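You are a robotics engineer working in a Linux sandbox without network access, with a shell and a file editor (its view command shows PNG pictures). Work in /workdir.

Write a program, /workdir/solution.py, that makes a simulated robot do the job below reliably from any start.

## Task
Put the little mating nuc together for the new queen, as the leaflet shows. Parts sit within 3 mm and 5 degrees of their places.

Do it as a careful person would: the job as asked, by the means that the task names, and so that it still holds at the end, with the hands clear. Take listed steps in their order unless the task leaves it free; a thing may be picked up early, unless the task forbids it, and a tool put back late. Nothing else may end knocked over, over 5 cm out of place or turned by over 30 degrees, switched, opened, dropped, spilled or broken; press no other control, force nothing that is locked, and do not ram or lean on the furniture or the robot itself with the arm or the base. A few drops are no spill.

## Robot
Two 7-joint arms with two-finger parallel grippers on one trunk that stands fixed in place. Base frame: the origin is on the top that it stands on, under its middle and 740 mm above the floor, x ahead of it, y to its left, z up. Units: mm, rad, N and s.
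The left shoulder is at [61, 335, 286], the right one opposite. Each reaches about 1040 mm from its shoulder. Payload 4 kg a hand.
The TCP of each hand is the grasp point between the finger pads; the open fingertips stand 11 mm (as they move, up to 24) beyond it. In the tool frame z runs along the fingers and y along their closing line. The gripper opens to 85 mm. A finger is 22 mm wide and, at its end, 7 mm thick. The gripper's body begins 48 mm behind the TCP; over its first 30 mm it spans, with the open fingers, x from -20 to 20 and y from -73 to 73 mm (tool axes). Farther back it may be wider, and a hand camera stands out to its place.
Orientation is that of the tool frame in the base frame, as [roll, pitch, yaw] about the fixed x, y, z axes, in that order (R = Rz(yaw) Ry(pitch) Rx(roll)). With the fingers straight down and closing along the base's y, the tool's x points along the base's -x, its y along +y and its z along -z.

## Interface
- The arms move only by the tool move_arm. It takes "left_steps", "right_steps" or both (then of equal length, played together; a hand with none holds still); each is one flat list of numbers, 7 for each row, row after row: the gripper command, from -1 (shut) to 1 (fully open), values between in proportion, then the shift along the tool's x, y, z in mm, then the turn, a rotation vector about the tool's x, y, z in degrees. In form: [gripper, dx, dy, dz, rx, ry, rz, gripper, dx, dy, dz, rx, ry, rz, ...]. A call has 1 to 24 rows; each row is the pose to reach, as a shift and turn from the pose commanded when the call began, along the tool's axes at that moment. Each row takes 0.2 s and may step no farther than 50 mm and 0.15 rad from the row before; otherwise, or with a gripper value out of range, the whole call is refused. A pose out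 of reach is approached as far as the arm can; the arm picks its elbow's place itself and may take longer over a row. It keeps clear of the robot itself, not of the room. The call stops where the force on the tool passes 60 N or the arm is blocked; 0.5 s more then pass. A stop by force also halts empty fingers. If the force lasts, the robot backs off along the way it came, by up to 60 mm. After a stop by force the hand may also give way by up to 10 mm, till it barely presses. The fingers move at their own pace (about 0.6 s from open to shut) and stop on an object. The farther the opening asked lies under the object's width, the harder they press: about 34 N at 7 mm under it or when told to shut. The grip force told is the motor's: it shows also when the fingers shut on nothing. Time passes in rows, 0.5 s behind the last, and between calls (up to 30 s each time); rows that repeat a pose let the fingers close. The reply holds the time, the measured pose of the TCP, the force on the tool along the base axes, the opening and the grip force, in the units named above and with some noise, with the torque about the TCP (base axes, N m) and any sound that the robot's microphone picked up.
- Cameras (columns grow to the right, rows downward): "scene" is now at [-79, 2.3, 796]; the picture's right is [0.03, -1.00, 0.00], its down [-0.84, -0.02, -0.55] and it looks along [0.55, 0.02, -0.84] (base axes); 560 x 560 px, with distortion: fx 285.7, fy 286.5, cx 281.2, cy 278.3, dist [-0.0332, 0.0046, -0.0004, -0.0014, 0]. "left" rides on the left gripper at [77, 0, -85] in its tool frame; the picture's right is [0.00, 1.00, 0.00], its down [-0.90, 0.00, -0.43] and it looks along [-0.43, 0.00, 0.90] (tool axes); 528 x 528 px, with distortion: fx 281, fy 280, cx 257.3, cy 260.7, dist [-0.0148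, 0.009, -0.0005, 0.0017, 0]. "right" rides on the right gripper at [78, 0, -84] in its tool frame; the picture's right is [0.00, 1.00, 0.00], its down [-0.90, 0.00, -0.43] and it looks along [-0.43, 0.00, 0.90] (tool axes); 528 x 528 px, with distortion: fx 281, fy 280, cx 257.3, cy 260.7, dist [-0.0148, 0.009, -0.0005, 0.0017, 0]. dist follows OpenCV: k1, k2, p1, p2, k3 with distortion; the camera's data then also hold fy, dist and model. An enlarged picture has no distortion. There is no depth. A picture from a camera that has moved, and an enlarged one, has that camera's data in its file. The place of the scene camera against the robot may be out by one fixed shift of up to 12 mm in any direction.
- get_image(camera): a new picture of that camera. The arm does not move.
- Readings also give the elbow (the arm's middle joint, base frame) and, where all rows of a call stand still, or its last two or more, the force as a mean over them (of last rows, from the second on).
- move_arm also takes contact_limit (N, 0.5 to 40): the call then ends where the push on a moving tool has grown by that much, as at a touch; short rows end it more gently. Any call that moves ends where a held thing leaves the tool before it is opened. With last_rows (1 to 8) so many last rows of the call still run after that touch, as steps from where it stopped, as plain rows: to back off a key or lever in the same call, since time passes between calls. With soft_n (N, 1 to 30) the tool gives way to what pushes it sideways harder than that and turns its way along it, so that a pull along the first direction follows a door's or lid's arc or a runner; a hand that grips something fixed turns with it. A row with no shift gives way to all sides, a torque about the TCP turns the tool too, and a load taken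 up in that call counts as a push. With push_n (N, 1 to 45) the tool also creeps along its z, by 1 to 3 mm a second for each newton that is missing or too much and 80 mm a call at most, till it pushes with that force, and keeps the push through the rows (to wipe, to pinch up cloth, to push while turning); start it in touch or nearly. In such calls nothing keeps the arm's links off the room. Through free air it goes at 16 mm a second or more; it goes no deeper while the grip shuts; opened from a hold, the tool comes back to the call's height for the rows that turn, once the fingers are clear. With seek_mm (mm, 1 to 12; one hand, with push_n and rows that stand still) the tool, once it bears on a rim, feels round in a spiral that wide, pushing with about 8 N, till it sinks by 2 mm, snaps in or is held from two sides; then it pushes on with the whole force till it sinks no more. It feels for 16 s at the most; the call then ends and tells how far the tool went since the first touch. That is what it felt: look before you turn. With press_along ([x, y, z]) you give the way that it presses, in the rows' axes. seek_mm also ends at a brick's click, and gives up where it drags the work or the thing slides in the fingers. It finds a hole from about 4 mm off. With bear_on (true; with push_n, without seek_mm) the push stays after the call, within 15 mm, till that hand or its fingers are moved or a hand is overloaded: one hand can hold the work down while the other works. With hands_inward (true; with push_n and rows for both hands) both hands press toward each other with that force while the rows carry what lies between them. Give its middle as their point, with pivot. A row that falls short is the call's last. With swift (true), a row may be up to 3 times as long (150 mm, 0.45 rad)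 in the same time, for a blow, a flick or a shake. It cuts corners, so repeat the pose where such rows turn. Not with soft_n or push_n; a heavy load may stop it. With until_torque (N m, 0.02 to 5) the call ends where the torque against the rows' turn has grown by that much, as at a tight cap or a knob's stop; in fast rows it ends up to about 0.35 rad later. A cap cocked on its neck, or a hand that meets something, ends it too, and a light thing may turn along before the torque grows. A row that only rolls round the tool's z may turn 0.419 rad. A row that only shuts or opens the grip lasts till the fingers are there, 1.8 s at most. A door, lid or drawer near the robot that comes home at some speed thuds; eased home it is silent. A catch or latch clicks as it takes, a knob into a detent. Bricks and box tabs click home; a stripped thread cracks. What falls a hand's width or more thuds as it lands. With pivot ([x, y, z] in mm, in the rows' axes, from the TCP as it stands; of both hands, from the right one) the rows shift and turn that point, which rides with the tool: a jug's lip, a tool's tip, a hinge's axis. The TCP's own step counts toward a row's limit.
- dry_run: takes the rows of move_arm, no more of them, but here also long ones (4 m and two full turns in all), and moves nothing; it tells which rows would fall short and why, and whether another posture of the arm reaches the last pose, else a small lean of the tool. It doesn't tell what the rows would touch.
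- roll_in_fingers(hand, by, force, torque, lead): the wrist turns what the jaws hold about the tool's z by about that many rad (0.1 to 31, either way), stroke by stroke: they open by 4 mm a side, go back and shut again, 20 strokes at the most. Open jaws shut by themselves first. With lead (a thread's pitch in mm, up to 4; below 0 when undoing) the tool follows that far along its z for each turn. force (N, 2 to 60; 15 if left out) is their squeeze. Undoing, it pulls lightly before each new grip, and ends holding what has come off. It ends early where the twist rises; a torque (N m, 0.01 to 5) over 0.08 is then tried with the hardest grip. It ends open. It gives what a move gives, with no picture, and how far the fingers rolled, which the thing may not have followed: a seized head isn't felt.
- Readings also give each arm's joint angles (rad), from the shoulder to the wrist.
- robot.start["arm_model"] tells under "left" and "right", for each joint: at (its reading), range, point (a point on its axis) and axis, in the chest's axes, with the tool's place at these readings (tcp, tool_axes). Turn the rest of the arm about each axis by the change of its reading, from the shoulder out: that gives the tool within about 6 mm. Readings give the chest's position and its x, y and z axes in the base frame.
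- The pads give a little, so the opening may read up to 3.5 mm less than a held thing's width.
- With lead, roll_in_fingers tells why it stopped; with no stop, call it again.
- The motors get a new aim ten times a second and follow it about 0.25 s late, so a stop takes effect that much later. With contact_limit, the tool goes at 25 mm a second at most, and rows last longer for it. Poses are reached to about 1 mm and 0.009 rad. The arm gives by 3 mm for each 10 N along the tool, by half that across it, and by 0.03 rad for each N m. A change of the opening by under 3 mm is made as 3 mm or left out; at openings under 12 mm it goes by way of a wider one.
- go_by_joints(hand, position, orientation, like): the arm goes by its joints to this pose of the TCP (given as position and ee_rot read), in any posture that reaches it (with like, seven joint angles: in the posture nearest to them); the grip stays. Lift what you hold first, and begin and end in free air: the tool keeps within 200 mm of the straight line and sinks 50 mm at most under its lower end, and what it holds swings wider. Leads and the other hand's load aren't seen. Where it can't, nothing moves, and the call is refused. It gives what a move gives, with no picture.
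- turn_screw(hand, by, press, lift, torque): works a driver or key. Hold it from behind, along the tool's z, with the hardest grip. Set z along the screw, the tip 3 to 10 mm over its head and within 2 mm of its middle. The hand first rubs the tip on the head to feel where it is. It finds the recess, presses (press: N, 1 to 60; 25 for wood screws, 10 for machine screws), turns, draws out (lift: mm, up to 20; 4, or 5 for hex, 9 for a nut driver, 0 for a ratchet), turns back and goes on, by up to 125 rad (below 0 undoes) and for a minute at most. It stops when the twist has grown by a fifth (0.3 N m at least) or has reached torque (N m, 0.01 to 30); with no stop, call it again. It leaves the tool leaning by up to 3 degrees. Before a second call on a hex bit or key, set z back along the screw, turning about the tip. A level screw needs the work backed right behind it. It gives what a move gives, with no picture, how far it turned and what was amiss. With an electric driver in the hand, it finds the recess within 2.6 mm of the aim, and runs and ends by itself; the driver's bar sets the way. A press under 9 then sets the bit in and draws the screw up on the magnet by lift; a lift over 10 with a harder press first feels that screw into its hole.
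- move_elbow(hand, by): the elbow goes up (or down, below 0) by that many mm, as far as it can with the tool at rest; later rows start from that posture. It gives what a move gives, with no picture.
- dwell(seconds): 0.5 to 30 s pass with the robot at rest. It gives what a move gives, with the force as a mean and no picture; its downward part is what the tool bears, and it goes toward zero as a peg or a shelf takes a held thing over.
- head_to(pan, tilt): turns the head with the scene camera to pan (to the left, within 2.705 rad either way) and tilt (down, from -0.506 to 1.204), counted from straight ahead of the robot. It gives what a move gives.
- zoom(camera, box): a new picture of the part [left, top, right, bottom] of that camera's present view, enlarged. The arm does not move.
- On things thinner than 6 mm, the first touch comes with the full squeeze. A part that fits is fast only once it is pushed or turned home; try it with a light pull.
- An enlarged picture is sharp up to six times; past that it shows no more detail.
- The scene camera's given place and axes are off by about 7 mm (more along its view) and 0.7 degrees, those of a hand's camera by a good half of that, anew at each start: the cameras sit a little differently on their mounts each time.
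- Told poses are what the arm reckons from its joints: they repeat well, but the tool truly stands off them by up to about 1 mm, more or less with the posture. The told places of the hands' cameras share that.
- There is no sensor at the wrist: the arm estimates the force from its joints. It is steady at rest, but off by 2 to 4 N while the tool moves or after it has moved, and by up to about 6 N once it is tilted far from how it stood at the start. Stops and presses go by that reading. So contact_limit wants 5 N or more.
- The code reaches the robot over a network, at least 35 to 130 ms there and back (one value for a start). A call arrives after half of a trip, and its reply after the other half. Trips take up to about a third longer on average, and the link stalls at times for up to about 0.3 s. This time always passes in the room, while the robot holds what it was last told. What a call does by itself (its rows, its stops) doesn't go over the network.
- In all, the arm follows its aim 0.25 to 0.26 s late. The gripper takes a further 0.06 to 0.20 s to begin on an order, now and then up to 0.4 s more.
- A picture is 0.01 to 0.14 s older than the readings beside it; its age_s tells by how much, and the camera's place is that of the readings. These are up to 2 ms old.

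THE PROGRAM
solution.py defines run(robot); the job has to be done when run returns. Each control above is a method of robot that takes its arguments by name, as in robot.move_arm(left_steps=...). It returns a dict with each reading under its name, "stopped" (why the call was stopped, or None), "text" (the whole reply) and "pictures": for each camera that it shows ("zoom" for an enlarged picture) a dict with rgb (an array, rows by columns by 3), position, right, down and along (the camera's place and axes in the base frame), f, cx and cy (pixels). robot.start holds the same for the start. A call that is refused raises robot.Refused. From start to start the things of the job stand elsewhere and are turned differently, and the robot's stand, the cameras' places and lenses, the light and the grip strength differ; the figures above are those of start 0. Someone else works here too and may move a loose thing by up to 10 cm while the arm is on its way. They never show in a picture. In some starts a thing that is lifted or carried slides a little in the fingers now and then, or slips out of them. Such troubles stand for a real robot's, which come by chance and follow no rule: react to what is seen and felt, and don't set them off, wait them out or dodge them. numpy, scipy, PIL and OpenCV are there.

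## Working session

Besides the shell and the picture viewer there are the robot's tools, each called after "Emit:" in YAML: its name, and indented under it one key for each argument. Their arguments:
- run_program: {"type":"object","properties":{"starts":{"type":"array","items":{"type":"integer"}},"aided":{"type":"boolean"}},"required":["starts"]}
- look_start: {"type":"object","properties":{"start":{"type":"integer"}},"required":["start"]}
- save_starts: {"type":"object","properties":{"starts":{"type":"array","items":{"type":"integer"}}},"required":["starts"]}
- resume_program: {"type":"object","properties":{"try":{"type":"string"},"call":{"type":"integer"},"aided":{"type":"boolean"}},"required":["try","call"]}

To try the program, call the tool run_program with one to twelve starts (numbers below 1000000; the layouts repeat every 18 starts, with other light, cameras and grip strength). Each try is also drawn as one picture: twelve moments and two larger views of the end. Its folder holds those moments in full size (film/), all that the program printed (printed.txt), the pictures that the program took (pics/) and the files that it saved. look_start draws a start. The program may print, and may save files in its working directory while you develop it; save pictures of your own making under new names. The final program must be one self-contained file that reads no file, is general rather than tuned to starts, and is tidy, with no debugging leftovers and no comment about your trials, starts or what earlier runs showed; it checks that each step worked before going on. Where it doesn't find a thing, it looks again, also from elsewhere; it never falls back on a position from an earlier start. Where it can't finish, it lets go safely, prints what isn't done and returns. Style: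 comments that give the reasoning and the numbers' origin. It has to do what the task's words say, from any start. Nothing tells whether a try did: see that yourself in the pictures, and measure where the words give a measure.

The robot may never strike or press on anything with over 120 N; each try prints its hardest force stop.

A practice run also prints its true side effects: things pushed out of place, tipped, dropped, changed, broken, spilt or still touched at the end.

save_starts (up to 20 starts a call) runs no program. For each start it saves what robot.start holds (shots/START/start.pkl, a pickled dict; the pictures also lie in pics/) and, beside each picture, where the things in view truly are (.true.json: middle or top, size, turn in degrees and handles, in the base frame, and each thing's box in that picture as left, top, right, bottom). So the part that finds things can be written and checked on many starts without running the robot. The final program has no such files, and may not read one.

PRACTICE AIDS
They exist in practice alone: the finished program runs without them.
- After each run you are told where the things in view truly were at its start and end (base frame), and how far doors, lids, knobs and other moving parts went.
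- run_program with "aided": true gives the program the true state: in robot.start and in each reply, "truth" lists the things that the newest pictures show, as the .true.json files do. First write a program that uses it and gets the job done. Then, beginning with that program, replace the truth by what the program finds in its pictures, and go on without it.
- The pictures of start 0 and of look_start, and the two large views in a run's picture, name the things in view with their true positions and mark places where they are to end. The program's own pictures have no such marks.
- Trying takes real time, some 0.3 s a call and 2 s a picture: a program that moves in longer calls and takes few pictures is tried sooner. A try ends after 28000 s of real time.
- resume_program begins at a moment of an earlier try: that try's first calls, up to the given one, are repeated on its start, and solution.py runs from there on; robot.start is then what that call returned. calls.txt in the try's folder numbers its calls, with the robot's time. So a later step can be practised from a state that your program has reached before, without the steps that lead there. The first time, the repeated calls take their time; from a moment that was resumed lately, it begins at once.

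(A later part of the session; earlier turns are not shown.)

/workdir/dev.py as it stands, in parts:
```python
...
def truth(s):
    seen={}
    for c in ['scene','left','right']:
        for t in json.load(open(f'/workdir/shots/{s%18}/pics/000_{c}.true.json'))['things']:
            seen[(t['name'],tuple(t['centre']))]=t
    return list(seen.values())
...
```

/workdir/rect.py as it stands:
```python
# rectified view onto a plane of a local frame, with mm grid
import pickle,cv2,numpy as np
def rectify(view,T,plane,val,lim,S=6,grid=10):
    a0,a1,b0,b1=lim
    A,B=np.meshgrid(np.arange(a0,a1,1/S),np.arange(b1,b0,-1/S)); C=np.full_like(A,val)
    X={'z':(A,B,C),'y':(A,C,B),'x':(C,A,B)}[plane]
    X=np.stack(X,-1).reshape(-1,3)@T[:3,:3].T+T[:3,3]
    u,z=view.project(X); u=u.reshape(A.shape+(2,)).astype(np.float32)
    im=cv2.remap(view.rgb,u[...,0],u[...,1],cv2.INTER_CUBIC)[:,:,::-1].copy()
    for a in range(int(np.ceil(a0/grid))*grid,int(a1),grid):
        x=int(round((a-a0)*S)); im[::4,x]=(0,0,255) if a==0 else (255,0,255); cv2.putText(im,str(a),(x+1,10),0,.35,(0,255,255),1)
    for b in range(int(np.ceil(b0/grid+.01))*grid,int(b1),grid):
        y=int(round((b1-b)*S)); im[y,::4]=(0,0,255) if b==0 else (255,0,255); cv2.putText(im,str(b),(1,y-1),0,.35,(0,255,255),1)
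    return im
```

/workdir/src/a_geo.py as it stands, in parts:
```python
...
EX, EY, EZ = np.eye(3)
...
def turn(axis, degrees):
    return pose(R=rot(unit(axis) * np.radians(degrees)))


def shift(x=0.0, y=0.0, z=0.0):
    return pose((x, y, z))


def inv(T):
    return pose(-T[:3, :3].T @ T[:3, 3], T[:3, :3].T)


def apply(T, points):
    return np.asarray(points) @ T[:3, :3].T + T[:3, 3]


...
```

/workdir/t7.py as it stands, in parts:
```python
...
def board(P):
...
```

```bash
cd /workdir && export OMP_NUM_THREADS=1 OPENBLAS_NUM_THREADS=1; python lg.py 008_start2 12 45 all | cut -c1-260; python ov.py 008_start3 11 12 13 14 raw
```

```text
roof
== plan roof left w 14 30 cost 0.0 (0.0 0.0 62.5|180.0 0.0 0.0) lean 0 0.1s
#584 t725 l travel n=21 (609.8 274.1 128.2|-179.6 -0.3 -134.9) err [-0.1 0.1 1.5] 0.45 F [ 1.9 -0.5 -0.3] o28.8  v142l track roof 0.56 d1.2 (609.2 273.6 8.9|-0.4 -0.2 -135.1) inbody (254.3 -58.3 -0.2|-0.3 -0.2 169.1)
#586 t726 l shift_to n=1 (610.5 273.8 126.0|179.7 -0.4 -134.9) err [ 0.5 0.5 -0.4] 0.27 F [ 1.8 -0.9 -0.3] o28.8 
#587 t727 l shift_to n=2 (609.7 273.2 93.0|179.3 -0.1 -135.4) err [-0.1 -0.2 -0.4] 0.46 F [ 1.1 -1.1 0.3] o28.3 
#588 t728 l shift_to n=1 (609.7 273.9 94.0|179.7 -0.3 -134.9) err [-0.1 0.5 0.6] 0.19 F [ 0.9 -1. -0.1] o28.8 
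#589 t728 l shift_to n=1 (609.7 273.6 92.9|179.7 -0.3 -134.9) err [-0.1 0.2 -0.5] 0.19 F [ 1. -1.8 0.8] o28.3 
#590 t730 l feel_to n=5 (610.3 273.8 72.1|179.6 0.1 -135.2) err [0.7 0.4 0.7] 0.33 F [ 2.4 -1.1 1.4] o28.3 
#591 t731 l shift_to n=1 (609.2 272.3 70.9|179.6 0.1 -135.2) err [-0.4 -1.1 -0.5] 0.33 F [ 2.1 -0.8 1.2] o28.3 
#592 t732 l shift_to n=1 (610.6 273.5 71.9|179.7 -0.6 -135.2) err [1. 0.1 0.5] 0.41 F [ 2.1 -0.9 1.4] o28.3 
#593 t732 l shift_to n=1 (609.0 274.5 71.6|179.6 -0.2 -134.8) err [-0.6 1.1 0.2] 0.28 F [ 1.6 -1.8 0.4] o28.8 
#594 t734 l jaws n=1 (608.8 273.9 71.1|179.6 -0.2 -134.9) err [-0.2 -0.6 -0.5] 0.14 F [ 2.1 -2.1 1.1] o16.0 
#595 t735 l feel_to n=4 (609.1 273.8 86.5|179.6 -0.2 -134.8) err [ 0.3 -0.1 0.4] 0.13 F [ 2.3 -1.9 -2.6] o16.0 
#596 t736 l travel n=1 (608.4 274.0 95.3|179.5 -0.2 -134.8) err [-0.4 0.1 -0.8] 0.16 F [ 1.9 -3.1 -1.7] o16.0  v143l track roof 0.47 d0.7 slid (-0.5 -0.2 -0.3|-0.0 0.0 0.1) inbody (253.7 -57.5 24.1|-0.4 -0.2 169.2)
#598 t739 l travel n=10 (417.7 97.0 226.2|180.0 0.1 -124.5) err [-0.2 1.5 -0.2] 0.41 F [ 1.1 -0.8 -1.2] o16.0 
#599 t742 r travel<go_and_see<onlooker n=9 (497.8 -42.9 253.6|179.7 51.3 -60.2) err [ 0.6 -1.2 -0.6] 0.30 F [-1.4 3.1 0.5] o26.9  v144r track roof 0.58 d2.4 slid (-0.2 -1.4 -1.4|0.2 -0.2 0.1) inbody (1.2 -0.4 155.9|0.2 0.3 179.5) | body 0.26 d1.5 (419.4 95.2 9
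#601 t745 l shift_to n=1 (419.1 96.2 225.8|179.7 -0.3 -124.0) err [0.7 0.2 0.4] 0.11 F [ 1.8 -0.5 -1.5] o16.0 
#602 t747 l feel_to n=6 (417.4 95.8 196.7|179.6 -0.3 -124.0) err [-1. -0.2 -0.7] 0.21 F [ 2. -0.3 -1.2] o16.0  v145r v146r track roof 0.52 d0.6 slid (-0.3 -1.4 -1.5|0.4 -0.2 0.2) inbody (-0.6 0.7 126.3|0.0 0.0 -180.0) | body 0.35 d0.4 (419.5 95.2 9.6|0.0 0.1 5
#605 t748 l shift_to n=1 (418.7 95.7 198.6|179.7 -0.3 -124.0) err [ 0.4 -0.3 0.9] 0.14 F [ 1.4 -0.8 -1.7] o16.0 
#606 t749 l shift_to n=1 (418.8 95.8 197.7|179.7 -0.3 -124.0) err [ 0.5 -0.2 0. ] 0.14 F [ 1.4 -0.5 -2. ] o16.0 
#607 t750 l shift_to n=1 (417.6 95.8 197.0|179.6 -0.3 -124.0) err [-0.7 -0.2 -0.7] 0.10 F [ 1.8 -0.5 -2.2] o16.0 
#608 t752 l feel_to n=8 (417.9 95.6 168.2|179.7 -0.3 -124.0) err [ 0.3 -0.2 9.5] 0.11 F [ 2.1 -1.7 1.4] o16.0 STOP 8 v147r track roof 0.62 d1.4 slid (-0.3 -1.1 -0.8|0.2 -0.4 0.2) inbody (-0.4 0.5 96.9|-0.1 0.1 -180.0) | body 0.27 d0.8 (419.6 95.3 10.3|-0.0 0.0
#610 t754 l rise_to n=4 (417.9 95.6 204.9|179.7 -0.3 -124.0) err [0. 0. 0.] 0.00 F [ 2.1 -0.7 -1.9] o16.0  v148r track roof 0.54 d0.6 slid (-0.2 -1.2 -1.2|0.1 -0.4 0.2) inbody (-0.6 0.6 133.4|-0.2 0.1 -179.9) | body 0.34 d0.8 (419.5 95.3 9.6|0.0 0.0 55.8) 
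#612 t756 l shift_to n=1 (419.0 96.0 203.9|179.6 -0.3 -124.0) err [0.5 0.1 0.1] 0.30 F [ 1.9 -0.5 -1.1] o16.0 
#613 t757 l feel_to n=2 (418.4 96.2 197.3|180.0 -0.7 -124.0) err [-0.1 0.3 -0.5] 0.29 F [ 2.2 0.7 -0.8] o16.0  v149r v150r track roof 0.52 d0.7 slid (0.0 -1.4 -1.2|0.4 -0.3 0.2) inbody (-0.3 -0.3 126.4|0.3 -0.3 -180.0) | body 0.35 d0.1 (419.5 95.3 9.6|0.0 0.0 
#616 t759 l shift_to n=1 (418.4 95.9 198.3|179.7 -0.3 -124.0) err [-0.1 -0.3 0.4] 0.07 F [ 1.9 -0.1 -1. ] o16.0 
#617 t760 l shift_to n=1 (418.3 96.2 198.2|179.7 -0.3 -124.0) err [-0.2 0. 0.3] 0.07 F [ 1.9 -0.1 -0.9] o16.0 
#618 t760 l shift_to n=1 (418.2 96.0 197.6|179.7 -0.3 -124.0) err [-0.3 -0.2 -0.3] 0.07 F [ 2. 0.2 -1.1] o16.0 
#619 t763 l feel_to n=8 (418.3 96.3 168.3|179.8 -0.3 -124.0) err [0.1 0.3 9.4] 0.11 F [ 2.1 0.1 -0.3] o16.0 STOP 8 v151r track roof 0.63 d1.2 slid (-0.0 -1.0 -0.7|0.1 -0.4 0.2) inbody (0.2 0.7 96.9|-0.1 0.1 -180.0) | body 0.27 d0.9 (419.7 95.1 10.4|-0.0 0.1 55
#621 t765 l rise_to n=4 (418.6 96.6 205.5|179.7 -0.3 -124.0) err [0.3 0.3 0.3] 0.11 F [ 0.7 0. -2.1] o16.0  v152r track roof 0.54 d0.7 slid (0.0 -1.3 -1.1|0.2 -0.4 0.3) inbody (0.6 0.5 133.7|-0.2 0.2 180.0) | body 0.34 d1.0 (419.5 95.2 9.5|0.0 0.1 55.8) 
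#623 t766 l shift_to n=1 (418.7 95.6 203.1|179.7 -0.3 -124.0) err [ 0.1 -0.5 -0.8] 0.23 F [ 0.7 -0.2 -1.9] o16.0 
#624 t767 l shift_to n=1 (418.5 96.8 203.7|-179.9 -0.7 -124.0) err [-0.1 0.7 -0.2] 0.35 F [ 0.5 -0.7 -1.8] o16.0 
#625 t768 l shift_to n=1 (418.7 95.6 204.3|179.7 -0.3 -124.0) err [ 0.1 -0.5 0.4] 0.26 F [ 0.9 -0.2 -1.2] o16.0 
#626 t769 l feel_to n=2 (417.5 96.8 197.8|179.7 -0.3 -124.0) err [-0.5 0.3 -0.1] 0.26 F [ 1.5 0.1 -1. ] o16.0  v153r v154r track roof 0.53 d0.8 slid (-0.0 -1.4 -1.2|0.3 -0.3 0.1) inbody (0.1 1.0 127.0|0.1 0.1 -180.0) | body 0.35 d0.2 (419.5 95.3 9.6|0.0 0.0 55
#629 t771 l shift_to n=1 (417.4 96.7 197.7|179.7 -0.3 -124.0) err [-0.4 0.1 -0.2] 0.09 F [ 1.5 0.2 -0.5] o16.0 
#630 t772 l shift_to n=1 (418.4 96.1 198.9|179.4 -0.7 -124.0) err [ 0.6 -0.5 1. ] 0.47 F [ 0.8 -0.2 -1.3] o16.0 
#631 t772 l shift_to n=1 (417.7 96.4 196.7|179.7 -0.3 -124.0) err [-0.1 -0.2 -1.2] 0.07 F [ 2.3 0.2 -1.3] o16.0 
#632 t775 l feel_to n=8 (418.5 96.6 168.1|179.8 -0.3 -124.0) err [0.8 0.2 9.2] 0.06 F [ 2. -0.2 0.4] o16.0 STOP 8 v155r track roof 0.63 d0.8 slid (-0.0 -1.2 -0.9|0.1 -0.4 0.2) inbody (0.6 0.5 97.0|-0.1 0.1 180.0) | body 0.27 d1.1 (419.7 95.1 10.5|-0.0 0.1 55.8
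#634 t777 l rise_to n=4 (418.5 96.5 205.2|179.8 -0.3 -124.0) err [ 0. -0.1 0.1] 0.00 F [ 1.8 0.9 -1.7] o16.0  v156r track roof 0.55 d0.8 slid (-0.1 -1.2 -1.6|0.1 -0.4 0.2) inbody (0.6 0.6 133.9|-0.1 0.2 179.9) | body 0.33 d1.1 (420.1 95.2 9.6|0.0 0.0 55.7) 
#636 t778 l shift_to n=1 (418.6 95.6 202.7|179.7 -0.3 -124.0) err [-0.6 -0.2 -0.7] 0.20 F [ 1.5 0.5 -0.5] o16.0 
#637 t779 l shift_to n=1 (419.6 96.3 203.9|-179.9 -0.7 -124.0) err [0.4 0.5 0.5] 0.36 F [ 1. 0.6 -0.3] o16.0 
#638 t780 l shift_to n=1 (419.3 96.0 203.6|179.7 -0.3 -124.0) err [0.1 0.2 0.2] 0.26 F [ 1.1 -0.2 0.1] o16.0 
#639 t781 l feel_to n=2 (419.2 95.5 196.8|-180.0 -0.7 -124.0) err [-0.5 0.1 -0.6] 0.33 F [ 1.9 -1.1 -1.8] o16.0  v157r v158r track roof 0.51 d0.9 slid (-0.1 -1.5 -1.9|0.3 -0.3 0.2) inbody (-0.6 -0.9 126.6|0.3 -0.3 -179.8) | body 0.36 d0.2 (420.0 95.3 9.6|0.0 0
#642 t782 l shift_to n=1 (419.7 94.9 197.8|179.7 -0.3 -124.5) err [ 0.2 -0.9 0.6] 0.33 F [ 1.5 -0.7 -2.3] o16.0 
```

View /workdir/m.png

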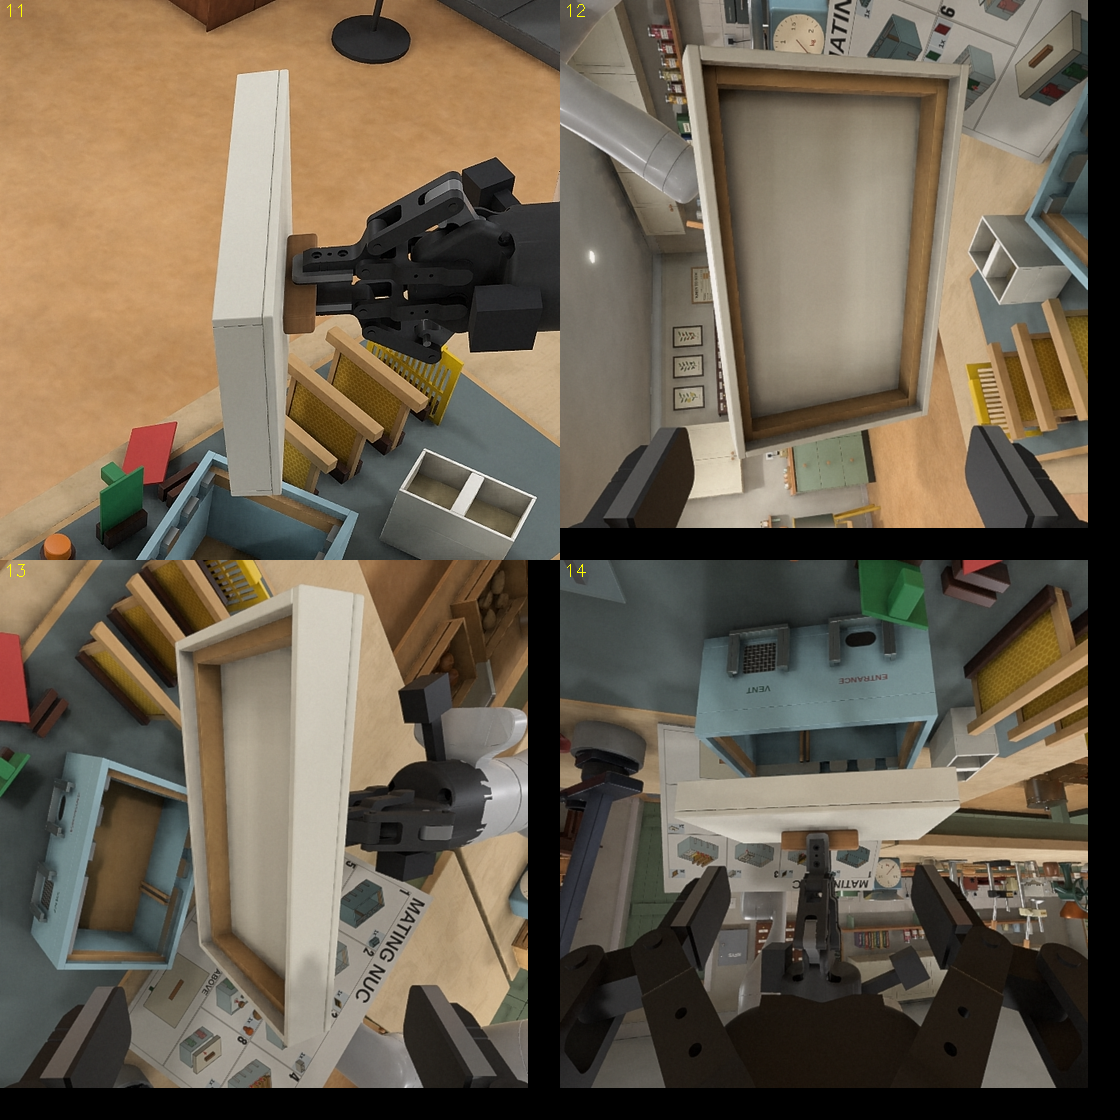

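```bash
cd /workdir && export OMP_NUM_THREADS=1 OPENBLAS_NUM_THREADS=1; tail -22 runs/008_start3/log.txt | cut -c1-220; echo; python lg.py 008_start7 1-3 60 | cut -c1-260; python - <<'E'
from dev import *
for s in (7,13):
    for t in truth(s):
        if 'feeder' in t['name'] or 'body' in t['name']: print(s,t)
E
```

```text
#50 t122 l travel<go_and_see<onlooker n=10 (465.1 92.2 256.4|-179.8 51.6 60.0) err [-0.2 -0.9 -0.1] 0.18 F [-1.   0.4 -4.2] o85.3 [ 0.2  0.7  0.3  1.5 -0.9  1.7 -0.7] 
#51 view 14 left sight
   track roof 0.31 True d7.2  slid (-6.2 1.1 -1.9|-0.0 0.2 -0.1) inbody (5.7 1.2 156.8|0.1 0.0 -179.8)
   track nuc body 0.35 True d16.0 (375.5 -63.3 7.5|-0.1 -0.0 157.6) 
#52 t124 r shift_to n=2 (381.3 -65.3 194.8|-179.8 0.3 -22.4) err [-0.4 -0.4 -0.3] 0.15 F [-0.5  0.  -0.3] o16.0  
#53 t125 r shift_to n=1 (381.5 -65.2 194.6|-179.8 0.3 -22.4) err [-0.2 -0.3 -0.5] 0.15 F [-0.3  0.  -0.2] o16.0  
#54 t126 r shift_to n=1 (382.5 -64.1 196.3|-179.8 0.3 -22.9) err [0.8 0.8 1.2] 0.43 F [-0.5 -0.7 -1.2] o16.0  
#55 view 15 left sight
   track roof 0.29 True d1.9  slid (-7.0 1.1 -3.1|0.1 0.4 -0.1) inbody (0.2 -1.4 129.4|0.2 -0.2 179.6)
   track nuc body 0.30 True d0.3 (375.4 -63.4 7.7|-0.1 -0.0 157.5) 
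#56 t127 r shift_to n=1 (381.5 -65.4 193.4|179.5 0.5 -22.4) err [-0.8 -0.2 -0.6] 0.48 F [-0.2  0.6 -2. ] o16.0  
#57 t128 r shift_to n=1 (382.4 -65.4 193.8|179.9 0.8 -22.4) err [ 0.1 -0.2 -0.2] 0.40 F [-0.8 -1.5 -1.5] o16.0  
#58 t129 r shift_to n=1 (382.3 -65.7 194.7|-179.8 0.3 -22.9) err [ 0.  -0.5  0.7] 0.46 F [-1.6 -0.6 -2.4] o16.0  
#59 t131 r feel_to n=20 (382.3 -64.7 178.5|-179.8 0.5 -22.9) err [ 0.   0.4 41.5] 0.43 F [0.6 0.3 2.1] o16.0  STOP stopped in row 8 (right hand): the force on the tool changed by as much as was asked; the 
#60 view 16 left sight
   track roof 0.33 True d3.8  slid (-5.3 4.4 -3.5|0.3 0.1 0.0) inbody (-1.1 2.2 111.9|0.4 0.3 179.5)
   track nuc body 0.36 True d0.2 (375.5 -63.4 7.8|-0.1 0.0 157.6) 
#61 t133 r jaws<let_go n=1 (382.1 -64.8 178.5|-179.8 0.5 -22.8) err [-0.2 -0.1  0. ] 0.11 F [0.2 0.1 1.2] o22.4  
#62 t134 r let_go n=4 (382.5 -65.0 234.0|-179.7 0.3 -22.8) err [0.1 0.2 0.5] 0.16 F [-0.8  0.2 -1.8] o22.4  
#63 view 17 left sight
   track roof 0.56 True d21.5 (374.2 -78.8 113.8|4.3 2.8 -22.6)  inbody (-4.6 14.7 106.0|4.3 2.8 179.8)
   track nuc body 0.31 True d0.1 (375.6 -63.4 7.7|-0.1 0.0 157.6) 


feeder v18l v19l
 best feeder inspect 0.09 0.01 0.00 0.00 (225.5 159.2 64.8|-83.9 5.2 -169.9)
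 best feeder inspect 0.11 0.10 (225.7 159.4 68.5|83.5 -6.8 10.5) v20l v21l
 best feeder spot 0.17 0.13 0.06 0.02 0.01 0.00 (191.5 131.3 45.6|-24.1 -31.1 29.3) v22l v23l
 best feeder inspect 0.06 0.01 0.00 0.00 (192.1 127.9 45.9|-19.4 -32.6 21.7)
 best feeder inspect 0.07 0.05 (192.8 124.8 45.7|-20.9 -32.2 20.9) v24l v25l
 best feeder inspect 0.18 0.01 0.00 0.00 (206.8 168.2 49.6|-35.7 -82.7 123.7)
 best feeder inspect 0.21 0.20 (209.1 168.2 50.2|3.5 84.1 -88.8)
!!!! Trouble('there is no way to take the feeder and put it in')

feeder v26l v27l
 best feeder inspect 0.34 0.08 0.00 0.00 (207.5 169.3 38.4|25.6 74.4 -65.9)
 best feeder inspect 0.36 0.31 (209.0 169.8 40.6|34.9 72.8 -56.2)
!!!! Trouble('there is no way to take the feeder and put it in')

feeder v28l v29l
 best feeder inspect 0.43 0.13 0.12 0.11 (213.4 164.8 35.9|59.4 75.4 -32.1)
 best feeder inspect 0.45 0.40 (213.5 164.8 35.3|57.1 76.4 -34.5)
!!!! Trouble('there is no way to take the feeder and put it in')

7 {'name': 'nuc body', 'centre': [419.0, 0.0, 63.0], 'size': [216.0, 144.0, 107.0], 'yaw': 90.0, 'tilt': 0, 'foot_top_z': [9.0, 116.0], 'box': [301, 125, 530, 262]}
7 {'name': 'fondant feeder', 'centre': [379.0, -372.0, 46.0], 'size': [56.0, 104.0, 74.0], 'yaw': -117.0, 'tilt': 0, 'foot_top_z': [9.0, 83.0], 'box': [38, 94, 137, 211]}
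13 {'name': 'nuc body', 'centre': [419.0, 88.0, 63.0], 'size': [216.0, 144.0, 107.0], 'yaw': 48.0, 'tilt': 0, 'foot_top_z': [9.0, 116.0], 'box': [305, 130, 493, 304]}
13 {'name': 'fondant feeder', 'centre': [146.0, -56.0, 44.0], 'size': [56.0, 104.0, 74.0], 'yaw': -50.0, 'tilt': 15, 'foot_top_z': [-1.0, 89.0], 'box': [258, -10, 365, 62]}
```

```bash
cd /workdir && export OMP_NUM_THREADS=1 OPENBLAS_NUM_THREADS=1; python lg.py 008_start13 1-3 70 | cut -c1-260
```

```text
feeder v18r v19r
 best feeder inspect 0.50 0.02 0.01 0.00 (151.7 -61.3 8.5|2.1 -15.1 -50.5)
 best feeder inspect 0.49 0.48 (151.7 -61.3 8.5|2.1 -15.1 -50.5)
== plan feeder left w 12 28 cost 0.5 (4.3 0.0 88.0|180.0 12.0 0.0) lean 4 0.1s
#66 t135 l travel n=16 (132.3 -47.3 150.1|-178.2 -3.1 -50.0) err [-1.6 0.5 0.7] 0.21 F [-0.7 0.2 1.5] o28.1  v20l track feeder 0.56 d0.8 (151.9 -61.9 8.4|1.9 -15.5 -50.4) inbody (-289.9 92.6 -0.8|1.9 -15.3 -98.8)
#73 t142 l feel_to n=5 (136.6 -48.1 98.6|-178.3 -3.6 -50.1) err [-0.7 0.7 4.3] 0.26 F [-0.7 1. 1.8] o28.1 STOP 5
#74 t143 l close_on n=3 (134.6 -47.7 149.7|-178.0 -3.5 -49.6) err [ 0.8 -0.3 0.5] 0.39 F [-0.4 1.9 1.3] o28.1 
!!!! Trouble('the left hand got no proper grip on the feeder')

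feeder v21l v22l
 best feeder inspect 0.05 0.03 0.03 0.00 (146.3 -69.4 12.2|-2.4 -19.8 -46.8)
 best feeder inspect 0.05 0.04 (143.3 -68.0 9.7|-2.3 -19.2 -47.3) v23l v24r
 best feeder spot 0.48 0.43 0.19 0.18 0.05 0.01 (117.7 -34.0 74.9|179.8 0.2 117.5) v25r v26r
 best feeder inspect 0.46 0.03 0.02 0.01 (117.1 -33.1 74.4|179.9 -0.2 117.4)
 best feeder inspect 0.46 0.45 (117.1 -33.1 74.4|179.9 -0.2 117.4)
!!!! Trouble('there is no way to take the feeder and put it in')

feeder v27r v28r
 best feeder inspect 0.45 0.42 0.06 0.01 (117.9 -33.6 0.4|0.2 -0.4 -62.6)
 best feeder inspect 0.46 0.44 (117.9 -33.7 0.4|0.2 -0.4 -62.6)
== plan feeder left w 12 28 cost 0.0 (0.0 0.0 88.5|180.0 0.0 0.0) lean 0 0.3s
#93 t181 l travel n=18 (118.8 -32.6 143.3|-179.7 -0.4 -62.5) err [ 1.8 0.4 -0.6] 0.17 F [0.5 0.1 0.3] o28.1  v29l track feeder 0.39 d0.3 (117.7 -33.6 0.3|0.1 -0.2 -62.6) inbody (-291.5 136.9 -8.7|0.1 -0.1 -111.0)
#100 t187 l feel_to n=5 (116.6 -33.5 89.1|-180.0 -0.2 -62.5) err [-0.8 -0.1 0.3] 0.10 F [-1.1 2.4 1.1] o28.1 
#102 t189 l jaws n=1 (117.7 -33.6 88.9|-180.0 -0.2 -62.6) err [-0.1 0. -0.1] 0.06 F [-1.4 2.2 0.5] o12.1 
#103 t191 l feel_to n=4 (117.8 -33.6 104.1|-180.0 -0.2 -62.6) err [0.1 0. 0.2] 0.00 F [ 1.5 0.2 -1.1] o12.1 
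#104 t192 l travel n=3 (117.6 -33.3 158.9|-180.0 -0.2 -62.5) err [-0.1 0.3 0. ] 0.06 F [-1.4 0.3 -2.9] o12.1  v30l track feeder 0.44 d1.6 slid (1.6 0.1 0.5|-0.0 -0.5 -0.0) inbody (-292.0 137.6 60.7|-0.2 0.4 -110.9)
#106 t196 l travel n=12 (456.9 139.7 230.1|-179.8 -0.1 -131.7) err [ 0.7 -2.5 1.8] 0.43 F [-0.1 1.4 -1.8] o12.1  v31r track feeder 0.42 d2.3 slid (0.9 1.8 -0.6|0.0 -0.0 -0.1) inbody (62.3 -0.5 132.9|0.1 -0.1 179.9) | body 0.43 d0.6 (413.5 93.8 9.6|-0.1 0.0 48.
#111 t205 l feel_to n=6 (456.9 141.2 200.4|-179.8 -0.1 -131.7) err [-0.2 0.5 -0.1] 0.16 F [ 2.2 0.8 -0.4] o12.1  v32r v33r track feeder 0.40 d1.8 slid (1.2 3.2 -0.0|-0.0 -0.6 0.0) inbody (63.8 1.7 102.4|0.1 0.5 179.9) | body 0.41 d0.3 (413.6 93.9 9.7|-0.1 0.0 
#117 t211 l feel_to n=6 (458.4 140.2 183.2|-179.8 -0.8 -131.7) err [-0. -0. -0.9] 0.22 F [-0.3 0.5 -1.5] o12.1  v34r track feeder 0.36 d1.7 slid (1.4 1.6 -0.2|0.0 -0.4 0.0) inbody (62.3 -1.7 85.2|0.1 -0.4 179.9) | body 0.45 d0.1 (413.5 93.9 9.6|-0.1 0.0 48.4) 
#122 t218 l feel_to n=15 (457.0 141.1 112.6|-179.8 -0.8 -131.2) err [-0.4 -0.2 -0.3] 0.11 F [-1.4 0.5 -0.4] o12.1 
#123 t219 l feel_to n=3 (457.3 141.0 110.1|-179.9 -0.7 -131.2) err [ 0.3 -0.1 1.5] 0.16 F [-0.5 -0.7 2.9] o12.1  v35r track feeder 0.14 d1.5 slid (1.8 0.4 -0.8|-0.0 -0.3 0.0) inbody (61.8 -1.2 12.8|-0.0 -0.4 -179.6) | body 0.43 d0.2 (413.5 94.0 9.6|-0.1 0.0 48
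#125 t223 l jaws<let_go n=1 (456.8 141.5 110.2|-179.9 -0.8 -131.2) err [-0.5 0.5 0.1] 0.11 F [-0.2 0.5 1.2] o16.3 
#126 t224 l let_go n=4 (457.5 141.5 163.6|-179.8 -0.8 -131.2) err [ 0.3 -0.6 -1.6] 0.11 F [0.4 0.4 0.4] o16.3  v36r | body 0.44 d0.3 (413.5 93.9 9.6|-0.2 0.1 48.4)  track feeder 0.25 d1.1 (454.9 138.9 22.0|0.5 -0.6 -131.4) inbody (61.1 -1.2 12.5|0.3 -0.5 -179.
```

```bash
cd /workdir && export OMP_NUM_THREADS=1 OPENBLAS_NUM_THREADS=1; sed -n '1,/==== install/p' runs/008_start7/log.txt | grep -v "^#" | cut -c1-200; python ov.py 008_start7 2 3 6 18 28 29
```

```text
   best board/leaflet survey 0.12 0.10 (465.8 4.6 -0.4|0.1 -0.0 89.8)
   best board/leaflet survey 0.09 0.06 (463.4 -2.8 0.3|-0.1 -0.1 89.7)
   best nuc body survey 0.33 0.26 0.26 (412.5 -1.1 13.0|0.1 -0.1 89.3)
   best board/leaflet survey 0.31 0.12 (159.7 -108.9 0.2|0.0 0.0 87.7)
   best queen excluder spot<survey 0.39 (538.4 -350.2 7.6|0.2 1.2 89.9)
   best comb frame spot<survey 0.36 (539.4 -175.6 10.3|-0.4 -0.0 89.9)
   best comb frame spot<survey 0.50 (539.4 -233.6 9.8|-0.3 -0.3 89.5)
   best comb frame spot<survey 0.47 (539.3 -291.5 9.2|0.0 -0.8 89.3)
   best vent slide spot<survey 0.00 0.00 (579.8 -21.1 8.8|0.3 -0.0 90.0)
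   best entrance slide spot<survey 0.48 0.35 (579.4 -96.4 9.1|1.2 0.2 90.4)
   best crown board spot<survey 0.61 0.48 (552.4 274.4 20.5|0.1 0.4 89.7)
   best cork spot<survey 0.30 (584.3 117.2 21.8|0.6 0.5 90.0)
   best cell plug spot<survey 0.00 (585.0 49.2 10.7|0.2 -0.0 90.0)
   best roof spot<survey 0.43 0.43 0.21 0.14 0.05 0.02 (386.3 274.8 9.6|0.0 -0.2 -90.1)
   best feeder spot<survey 0.13 0.12 0.11 0.10 0.06 0.03 (223.4 160.9 60.8|-86.2 0.6 -171.3)
   best vent slide spot<survey 0.43 0.38 0.20 0.18 0.15 0.13 0.00 0.00 (549.7 47.3 28.1|87.1 -50.5 -16.9)
   best cell plug spot<survey 0.29 0.29 0.29 0.08 0.05 0.02 0.00 (530.2 95.8 9.2|1.9 1.0 -152.9)
mounts (-0.0 4.7 3.0|0.3 0.3 -0.4)[-0.03 -0.07] (4.5 -0.5 3.6|-0.1 -0.2 -0.0)[-0.15  0.01] (-0.7 -4.5 4.4|-0.5 0.2 -0.4)[-0.06 -0.06]
==== install queen excluder
```

View /workdir/m.png

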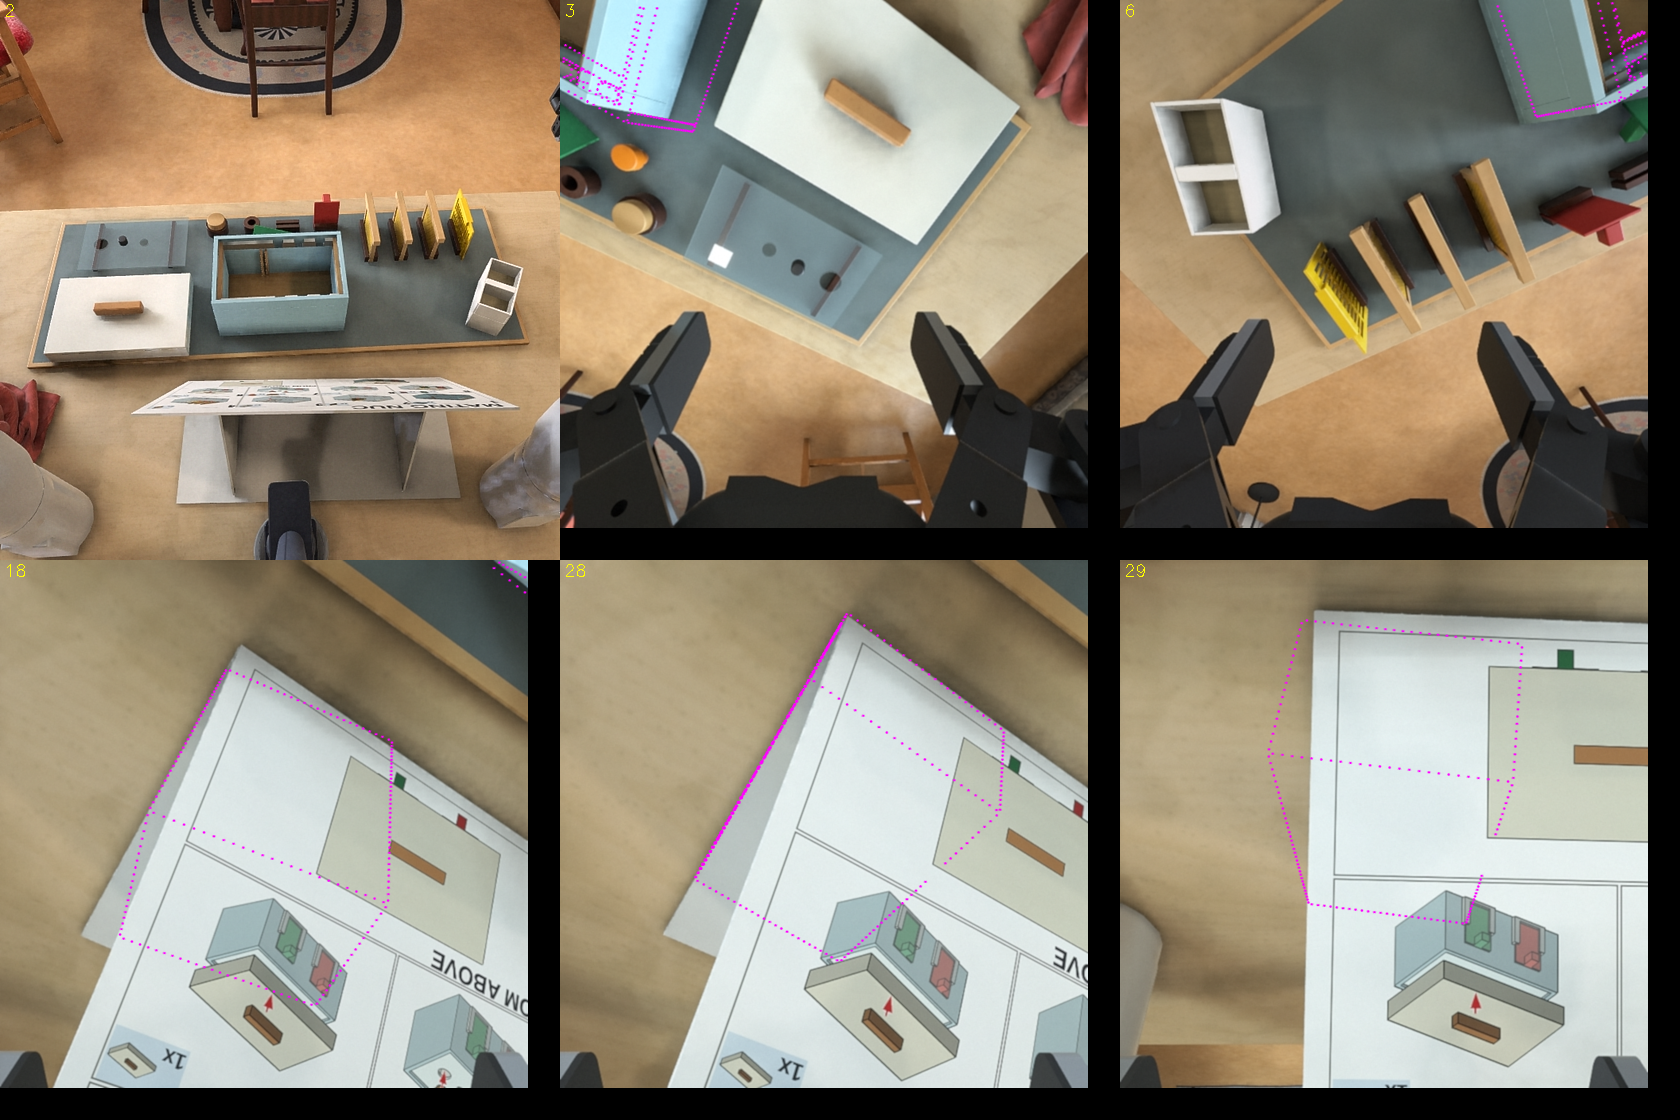

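```bash
cd /workdir && export OMP_NUM_THREADS=1 OPENBLAS_NUM_THREADS=1; python - <<'E'
from dev import *
for s in range(18):
    T=truth(s); b=[t for t in T if t['name']=='nuc board'][0]; B=shift(*b['centre'][:2])@turn(EZ,b['yaw'])
    out=['%2d board(%d %d|%d)'%(s,*b['centre'][:2],b['yaw'])]
    for n in ('nuc leaflet','nuc body','fondant feeder','nuc roof','crown board'):
        for t in T:
            if t['name']==n:
                p=apply(inv(B),t['centre']); out.append('%s(%d %d|%d t%d z%d)'%(n.split()[-1][:4],p[0],p[1],(t['yaw']-b['yaw']+180)%360-180,t['tilt'],t['foot_top_z'][0]))
    print(*out)
    out=[]
    for t in T:
        p=apply(inv(B),t['centre'])
        if t['name'] in('comb frame','queen excluder','entrance slide','vent slide','cell plug','feed hole cork'):
            if t['tilt']>2 or abs(p[1]-{'comb frame':-75,'queen excluder':-75,'cell plug':-120,'feed hole cork':-120}.get(t['name'],-120))>12: out.append('%s(%d %d t%d z%d)'%(t['name'][:9],p[0],p[1],t['tilt'],t['foot_top_z'][0]))
    print('      ',*out)
E
```

```text
 0 board(470 25|45) leaf(39 309|-8 t0 z0) body(0 45|0 t0 z9) feed(-281 84|24 t0 z9) roof(309 73|-4 t0 z9) boar(275 -88|0 t0 z19)
       entrance (-89 -167 t79 z-12) vent slid(14 -84 t71 z-11)
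 1 board(470 25|45) leaf(58 290|1 t0 z0) body(29 -16|0 t0 z9) feed(-304 108|-103 t0 z9) roof(274 77|0 t0 z9) boar(275 -88|0 t0 z19)
      
 2 board(470 25|45) leaf(-3 331|-2 t0 z0) body(14 84|11 t0 z9) feed(-287 79|179 t0 z9) roof(275 77|0 t0 z9) boar(275 -88|0 t0 z19)
       entrance (-164 34 t70 z-11) vent slid(-27 -74 t76 z-11) cell plug(53 -79 t72 z-1)
 3 board(400 -25|135) leaf(0 287|1 t0 z0) body(-4 24|22 t0 z9) feed(-244 79|-160 t0 z9) roof(275 77|0 t0 z9) boar(275 -87|0 t0 z19)
       entrance (-93 -159 t88 z-9)
 4 board(474 43|45) leaf(-45 309|6 t0 z0) body(0 45|0 t0 z9) feed(-340 62|55 t0 z9) roof(275 79|0 t0 z9) boar(275 -86|0 t0 z19)
       entrance (-234 -166 t79 z-12) vent slid(-18 -72 t70 z-11) cell plug(43 -78 t0 z9)
 5 board(470 25|45) leaf(36 323|7 t0 z0) body(0 45|0 t0 z9) feed(-310 157|-7 t0 z9) roof(275 77|0 t0 z9) boar(275 -88|0 t0 z19)
       entrance (-348 -173 t79 z-12) vent slid(-17 -64 t84 z3)
 6 board(484 24|47) leaf(-49 318|-7 t0 z0) body(0 46|0 t0 z9) feed(-331 97|-14 t0 z9) roof(344 70|-175 t0 z9) boar(275 -86|0 t0 z19)
       entrance (-181 28 t70 z-11) vent slid(-60 -62 t74 z-11) cell plug(-10 -91 t0 z9)
 7 board(465 0|90) leaf(-47 301|-2 t0 z0) body(0 46|0 t0 z9) feed(-372 85|153 t0 z9) roof(274 78|0 t0 z9) boar(275 -87|0 t0 z19)
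       vent slid(10 -80 t90 z-4) cell plug(97 -64 t0 z9)
 8 board(470 25|45) leaf(-63 323|-7 t0 z0) body(0 45|0 t0 z9) feed(-323 106|-98 t0 z9) roof(275 77|0 t0 z9) boar(275 -88|0 t0 z19)
       entrance (-140 -160 t79 z-12) vent slid(-43 -82 t89 z8) cell plug(25 -69 t0 z9)
 9 board(465 100|90) leaf(-81 286|-4 t0 z0) body(0 46|0 t0 z9) feed(-313 90|98 t0 z9) roof(281 70|3 t0 z9) boar(275 -87|0 t0 z19)
       entrance (-185 40 t70 z-11) vent slid(8 -72 t70 z-11) cell plug(68 -54 t0 z9)
10 board(470 25|45) leaf(22 289|0 t0 z0) body(0 45|0 t0 z9) feed(-255 172|4 t9 z0) roof(274 77|0 t0 z9) boar(275 -88|0 t0 z19)
       entrance (-193 8 t70 z-11) cell plug(38 -72 t0 z9)
11 board(470 25|45) leaf(70 321|7 t0 z0) body(-35 48|-99 t0 z9) feed(-294 144|-32 t0 z9) roof(275 77|0 t0 z9) boar(275 -88|0 t0 z19)
       entrance (9 -152 t97 z0) vent slid(96 5 t70 z-11)
12 board(469 104|91) leaf(-40 300|0 t0 z0) body(-37 46|91 t0 z9) feed(-314 87|156 t0 z9) roof(274 79|0 t0 z9) boar(275 -86|0 t0 z19)
       entrance (-199 34 t70 z-11) vent slid(90 35 t70 z-11) cell plug(65 -96 t0 z9)
13 board(477 39|46) leaf(-6 301|-4 t0 z0) body(-5 75|2 t0 z9) feed(-298 172|-96 t15 z-1) roof(275 77|0 t0 z9) boar(274 -87|0 t0 z19)
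       entrance (25 -137 t89 z7) vent slid(-33 -76 t89 z8) cell plug(35 -91 t0 z9)
14 board(462 106|91) leaf(-77 285|-1 t0 z0) body(-23 39|-12 t0 z9) feed(-245 62|1 t0 z9) roof(275 79|0 t0 z9) boar(275 -86|0 t0 z19)
       entrance (-174 -167 t62 z-19) cell plug(-20 -83 t0 z9)
15 board(470 25|45) leaf(51 314|-7 t0 z0) body(17 30|167 t0 z9) feed(-273 137|-9 t0 z9) roof(275 77|0 t0 z9) boar(275 -88|0 t0 z19)
       entrance (-113 -163 t71 z-19)
16 board(465 100|90) leaf(-102 294|4 t0 z0) body(-35 26|94 t0 z9) feed(-366 56|-38 t0 z9) roof(274 78|0 t0 z9) boar(275 -87|0 t0 z19)
       entrance (38 -152 t89 z-9) vent slid(103 20 t70 z-11) cell plug(82 -63 t0 z9)
17 board(465 0|90) leaf(-35 306|0 t0 z0) body(2 74|166 t0 z9) feed(-306 64|29 t0 z9) roof(274 78|0 t0 z9) boar(275 -87|0 t0 z19)
       entrance (-114 -142 t97 z-3) vent slid(-8 -60 t70 z-11)
```

```bash
cd /workdir && export OMP_NUM_THREADS=1 OPENBLAS_NUM_THREADS=1; python lg.py 008_start13 1 70 all | cut -c1-200; python ov.py 008_start13 18 19 20 21 25 29
```

```text
feeder
#60 t120 l travel<park<free_arm_for n=8 (439.5 419.1 352.4|180.0 0.0 -41.7) err [-0.5 -0.9 2.4] 0.09 F [-1.3 0.4 0.5] o17.2 
#61 t124 r travel<go_and_see n=12 (155.6 -36.5 192.8|179.8 16.5 59.9) err [ 1.7 -0.6 -0.7] 0.21 F [ 1.3 1.3 -0.5] o85.2  v18r
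#63 t127 r travel<go_and_see n=12 (197.3 -83.5 183.2|-179.9 31.7 -30.2) err [ 1.7 -0.3 0.2] 0.31 F [-0.8 -0.7 -3.7] o85.2  v19r
 best feeder inspect 0.50 0.02 0.01 0.00 (151.7 -61.3 8.5|2.1 -15.1 -50.5)
 best feeder inspect 0.49 0.48 (151.7 -61.3 8.5|2.1 -15.1 -50.5)
== plan feeder left w 12 28 cost 0.5 (4.3 0.0 88.0|180.0 12.0 0.0) lean 4 0.1s
#65 t132 r travel<park n=10 (442.7 -421.2 350.5|179.8 0.0 -30.2) err [ 2.7 -1.2 0.5] 0.22 F [ 0.2 -1.5 -1.7] o85.2 
#66 t135 l travel n=16 (132.3 -47.3 150.1|-178.2 -3.1 -50.0) err [-1.6 0.5 0.7] 0.21 F [-0.7 0.2 1.5] o28.1  v20l track feeder 0.56 d0.8 (151.9 -61.9 8.4|1.9 -15.5 -50.4) inbody (-289.9 92.6 -0.8|1.9 
#68 t137 l shift_to n=1 (136.1 -48.9 149.8|-178.3 -3.2 -50.0) err [ 2.3 -1.5 0.6] 0.31 F [-0.9 0.1 1.6] o28.1 
#69 t137 l shift_to n=1 (133.0 -47.1 148.7|-177.9 -3.5 -50.1) err [-0.8 0.3 -0.5] 0.26 F [0.2 0.9 1.6] o28.1 
#70 t138 l shift_to n=2 (135.8 -48.1 115.9|-177.8 -3.4 -50.0) err [-0.1 0.2 -0.4] 0.37 F [-0.9 0.8 0.5] o28.1 
#71 t139 l shift_to n=1 (136.4 -49.2 117.0|-178.6 -3.6 -50.0) err [ 0.5 -0.9 0.7] 0.46 F [ 0.8 0.8 -0.3] o28.1 
#72 t140 l shift_to n=1 (136.0 -48.0 116.1|-178.0 -3.2 -49.6) err [ 0.1 0.3 -0.2] 0.48 F [ 0.1 -1.8 0.5] o28.1 
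#73 t142 l feel_to n=5 (136.6 -48.1 98.6|-178.3 -3.6 -50.1) err [-0.7 0.7 4.3] 0.26 F [-0.7 1. 1.8] o28.1 STOP 5
#74 t143 l close_on n=3 (134.6 -47.7 149.7|-178.0 -3.5 -49.6) err [ 0.8 -0.3 0.5] 0.39 F [-0.4 1.9 1.3] o28.1 
!!!! Trouble('the left hand got no proper grip on the feeder')
```

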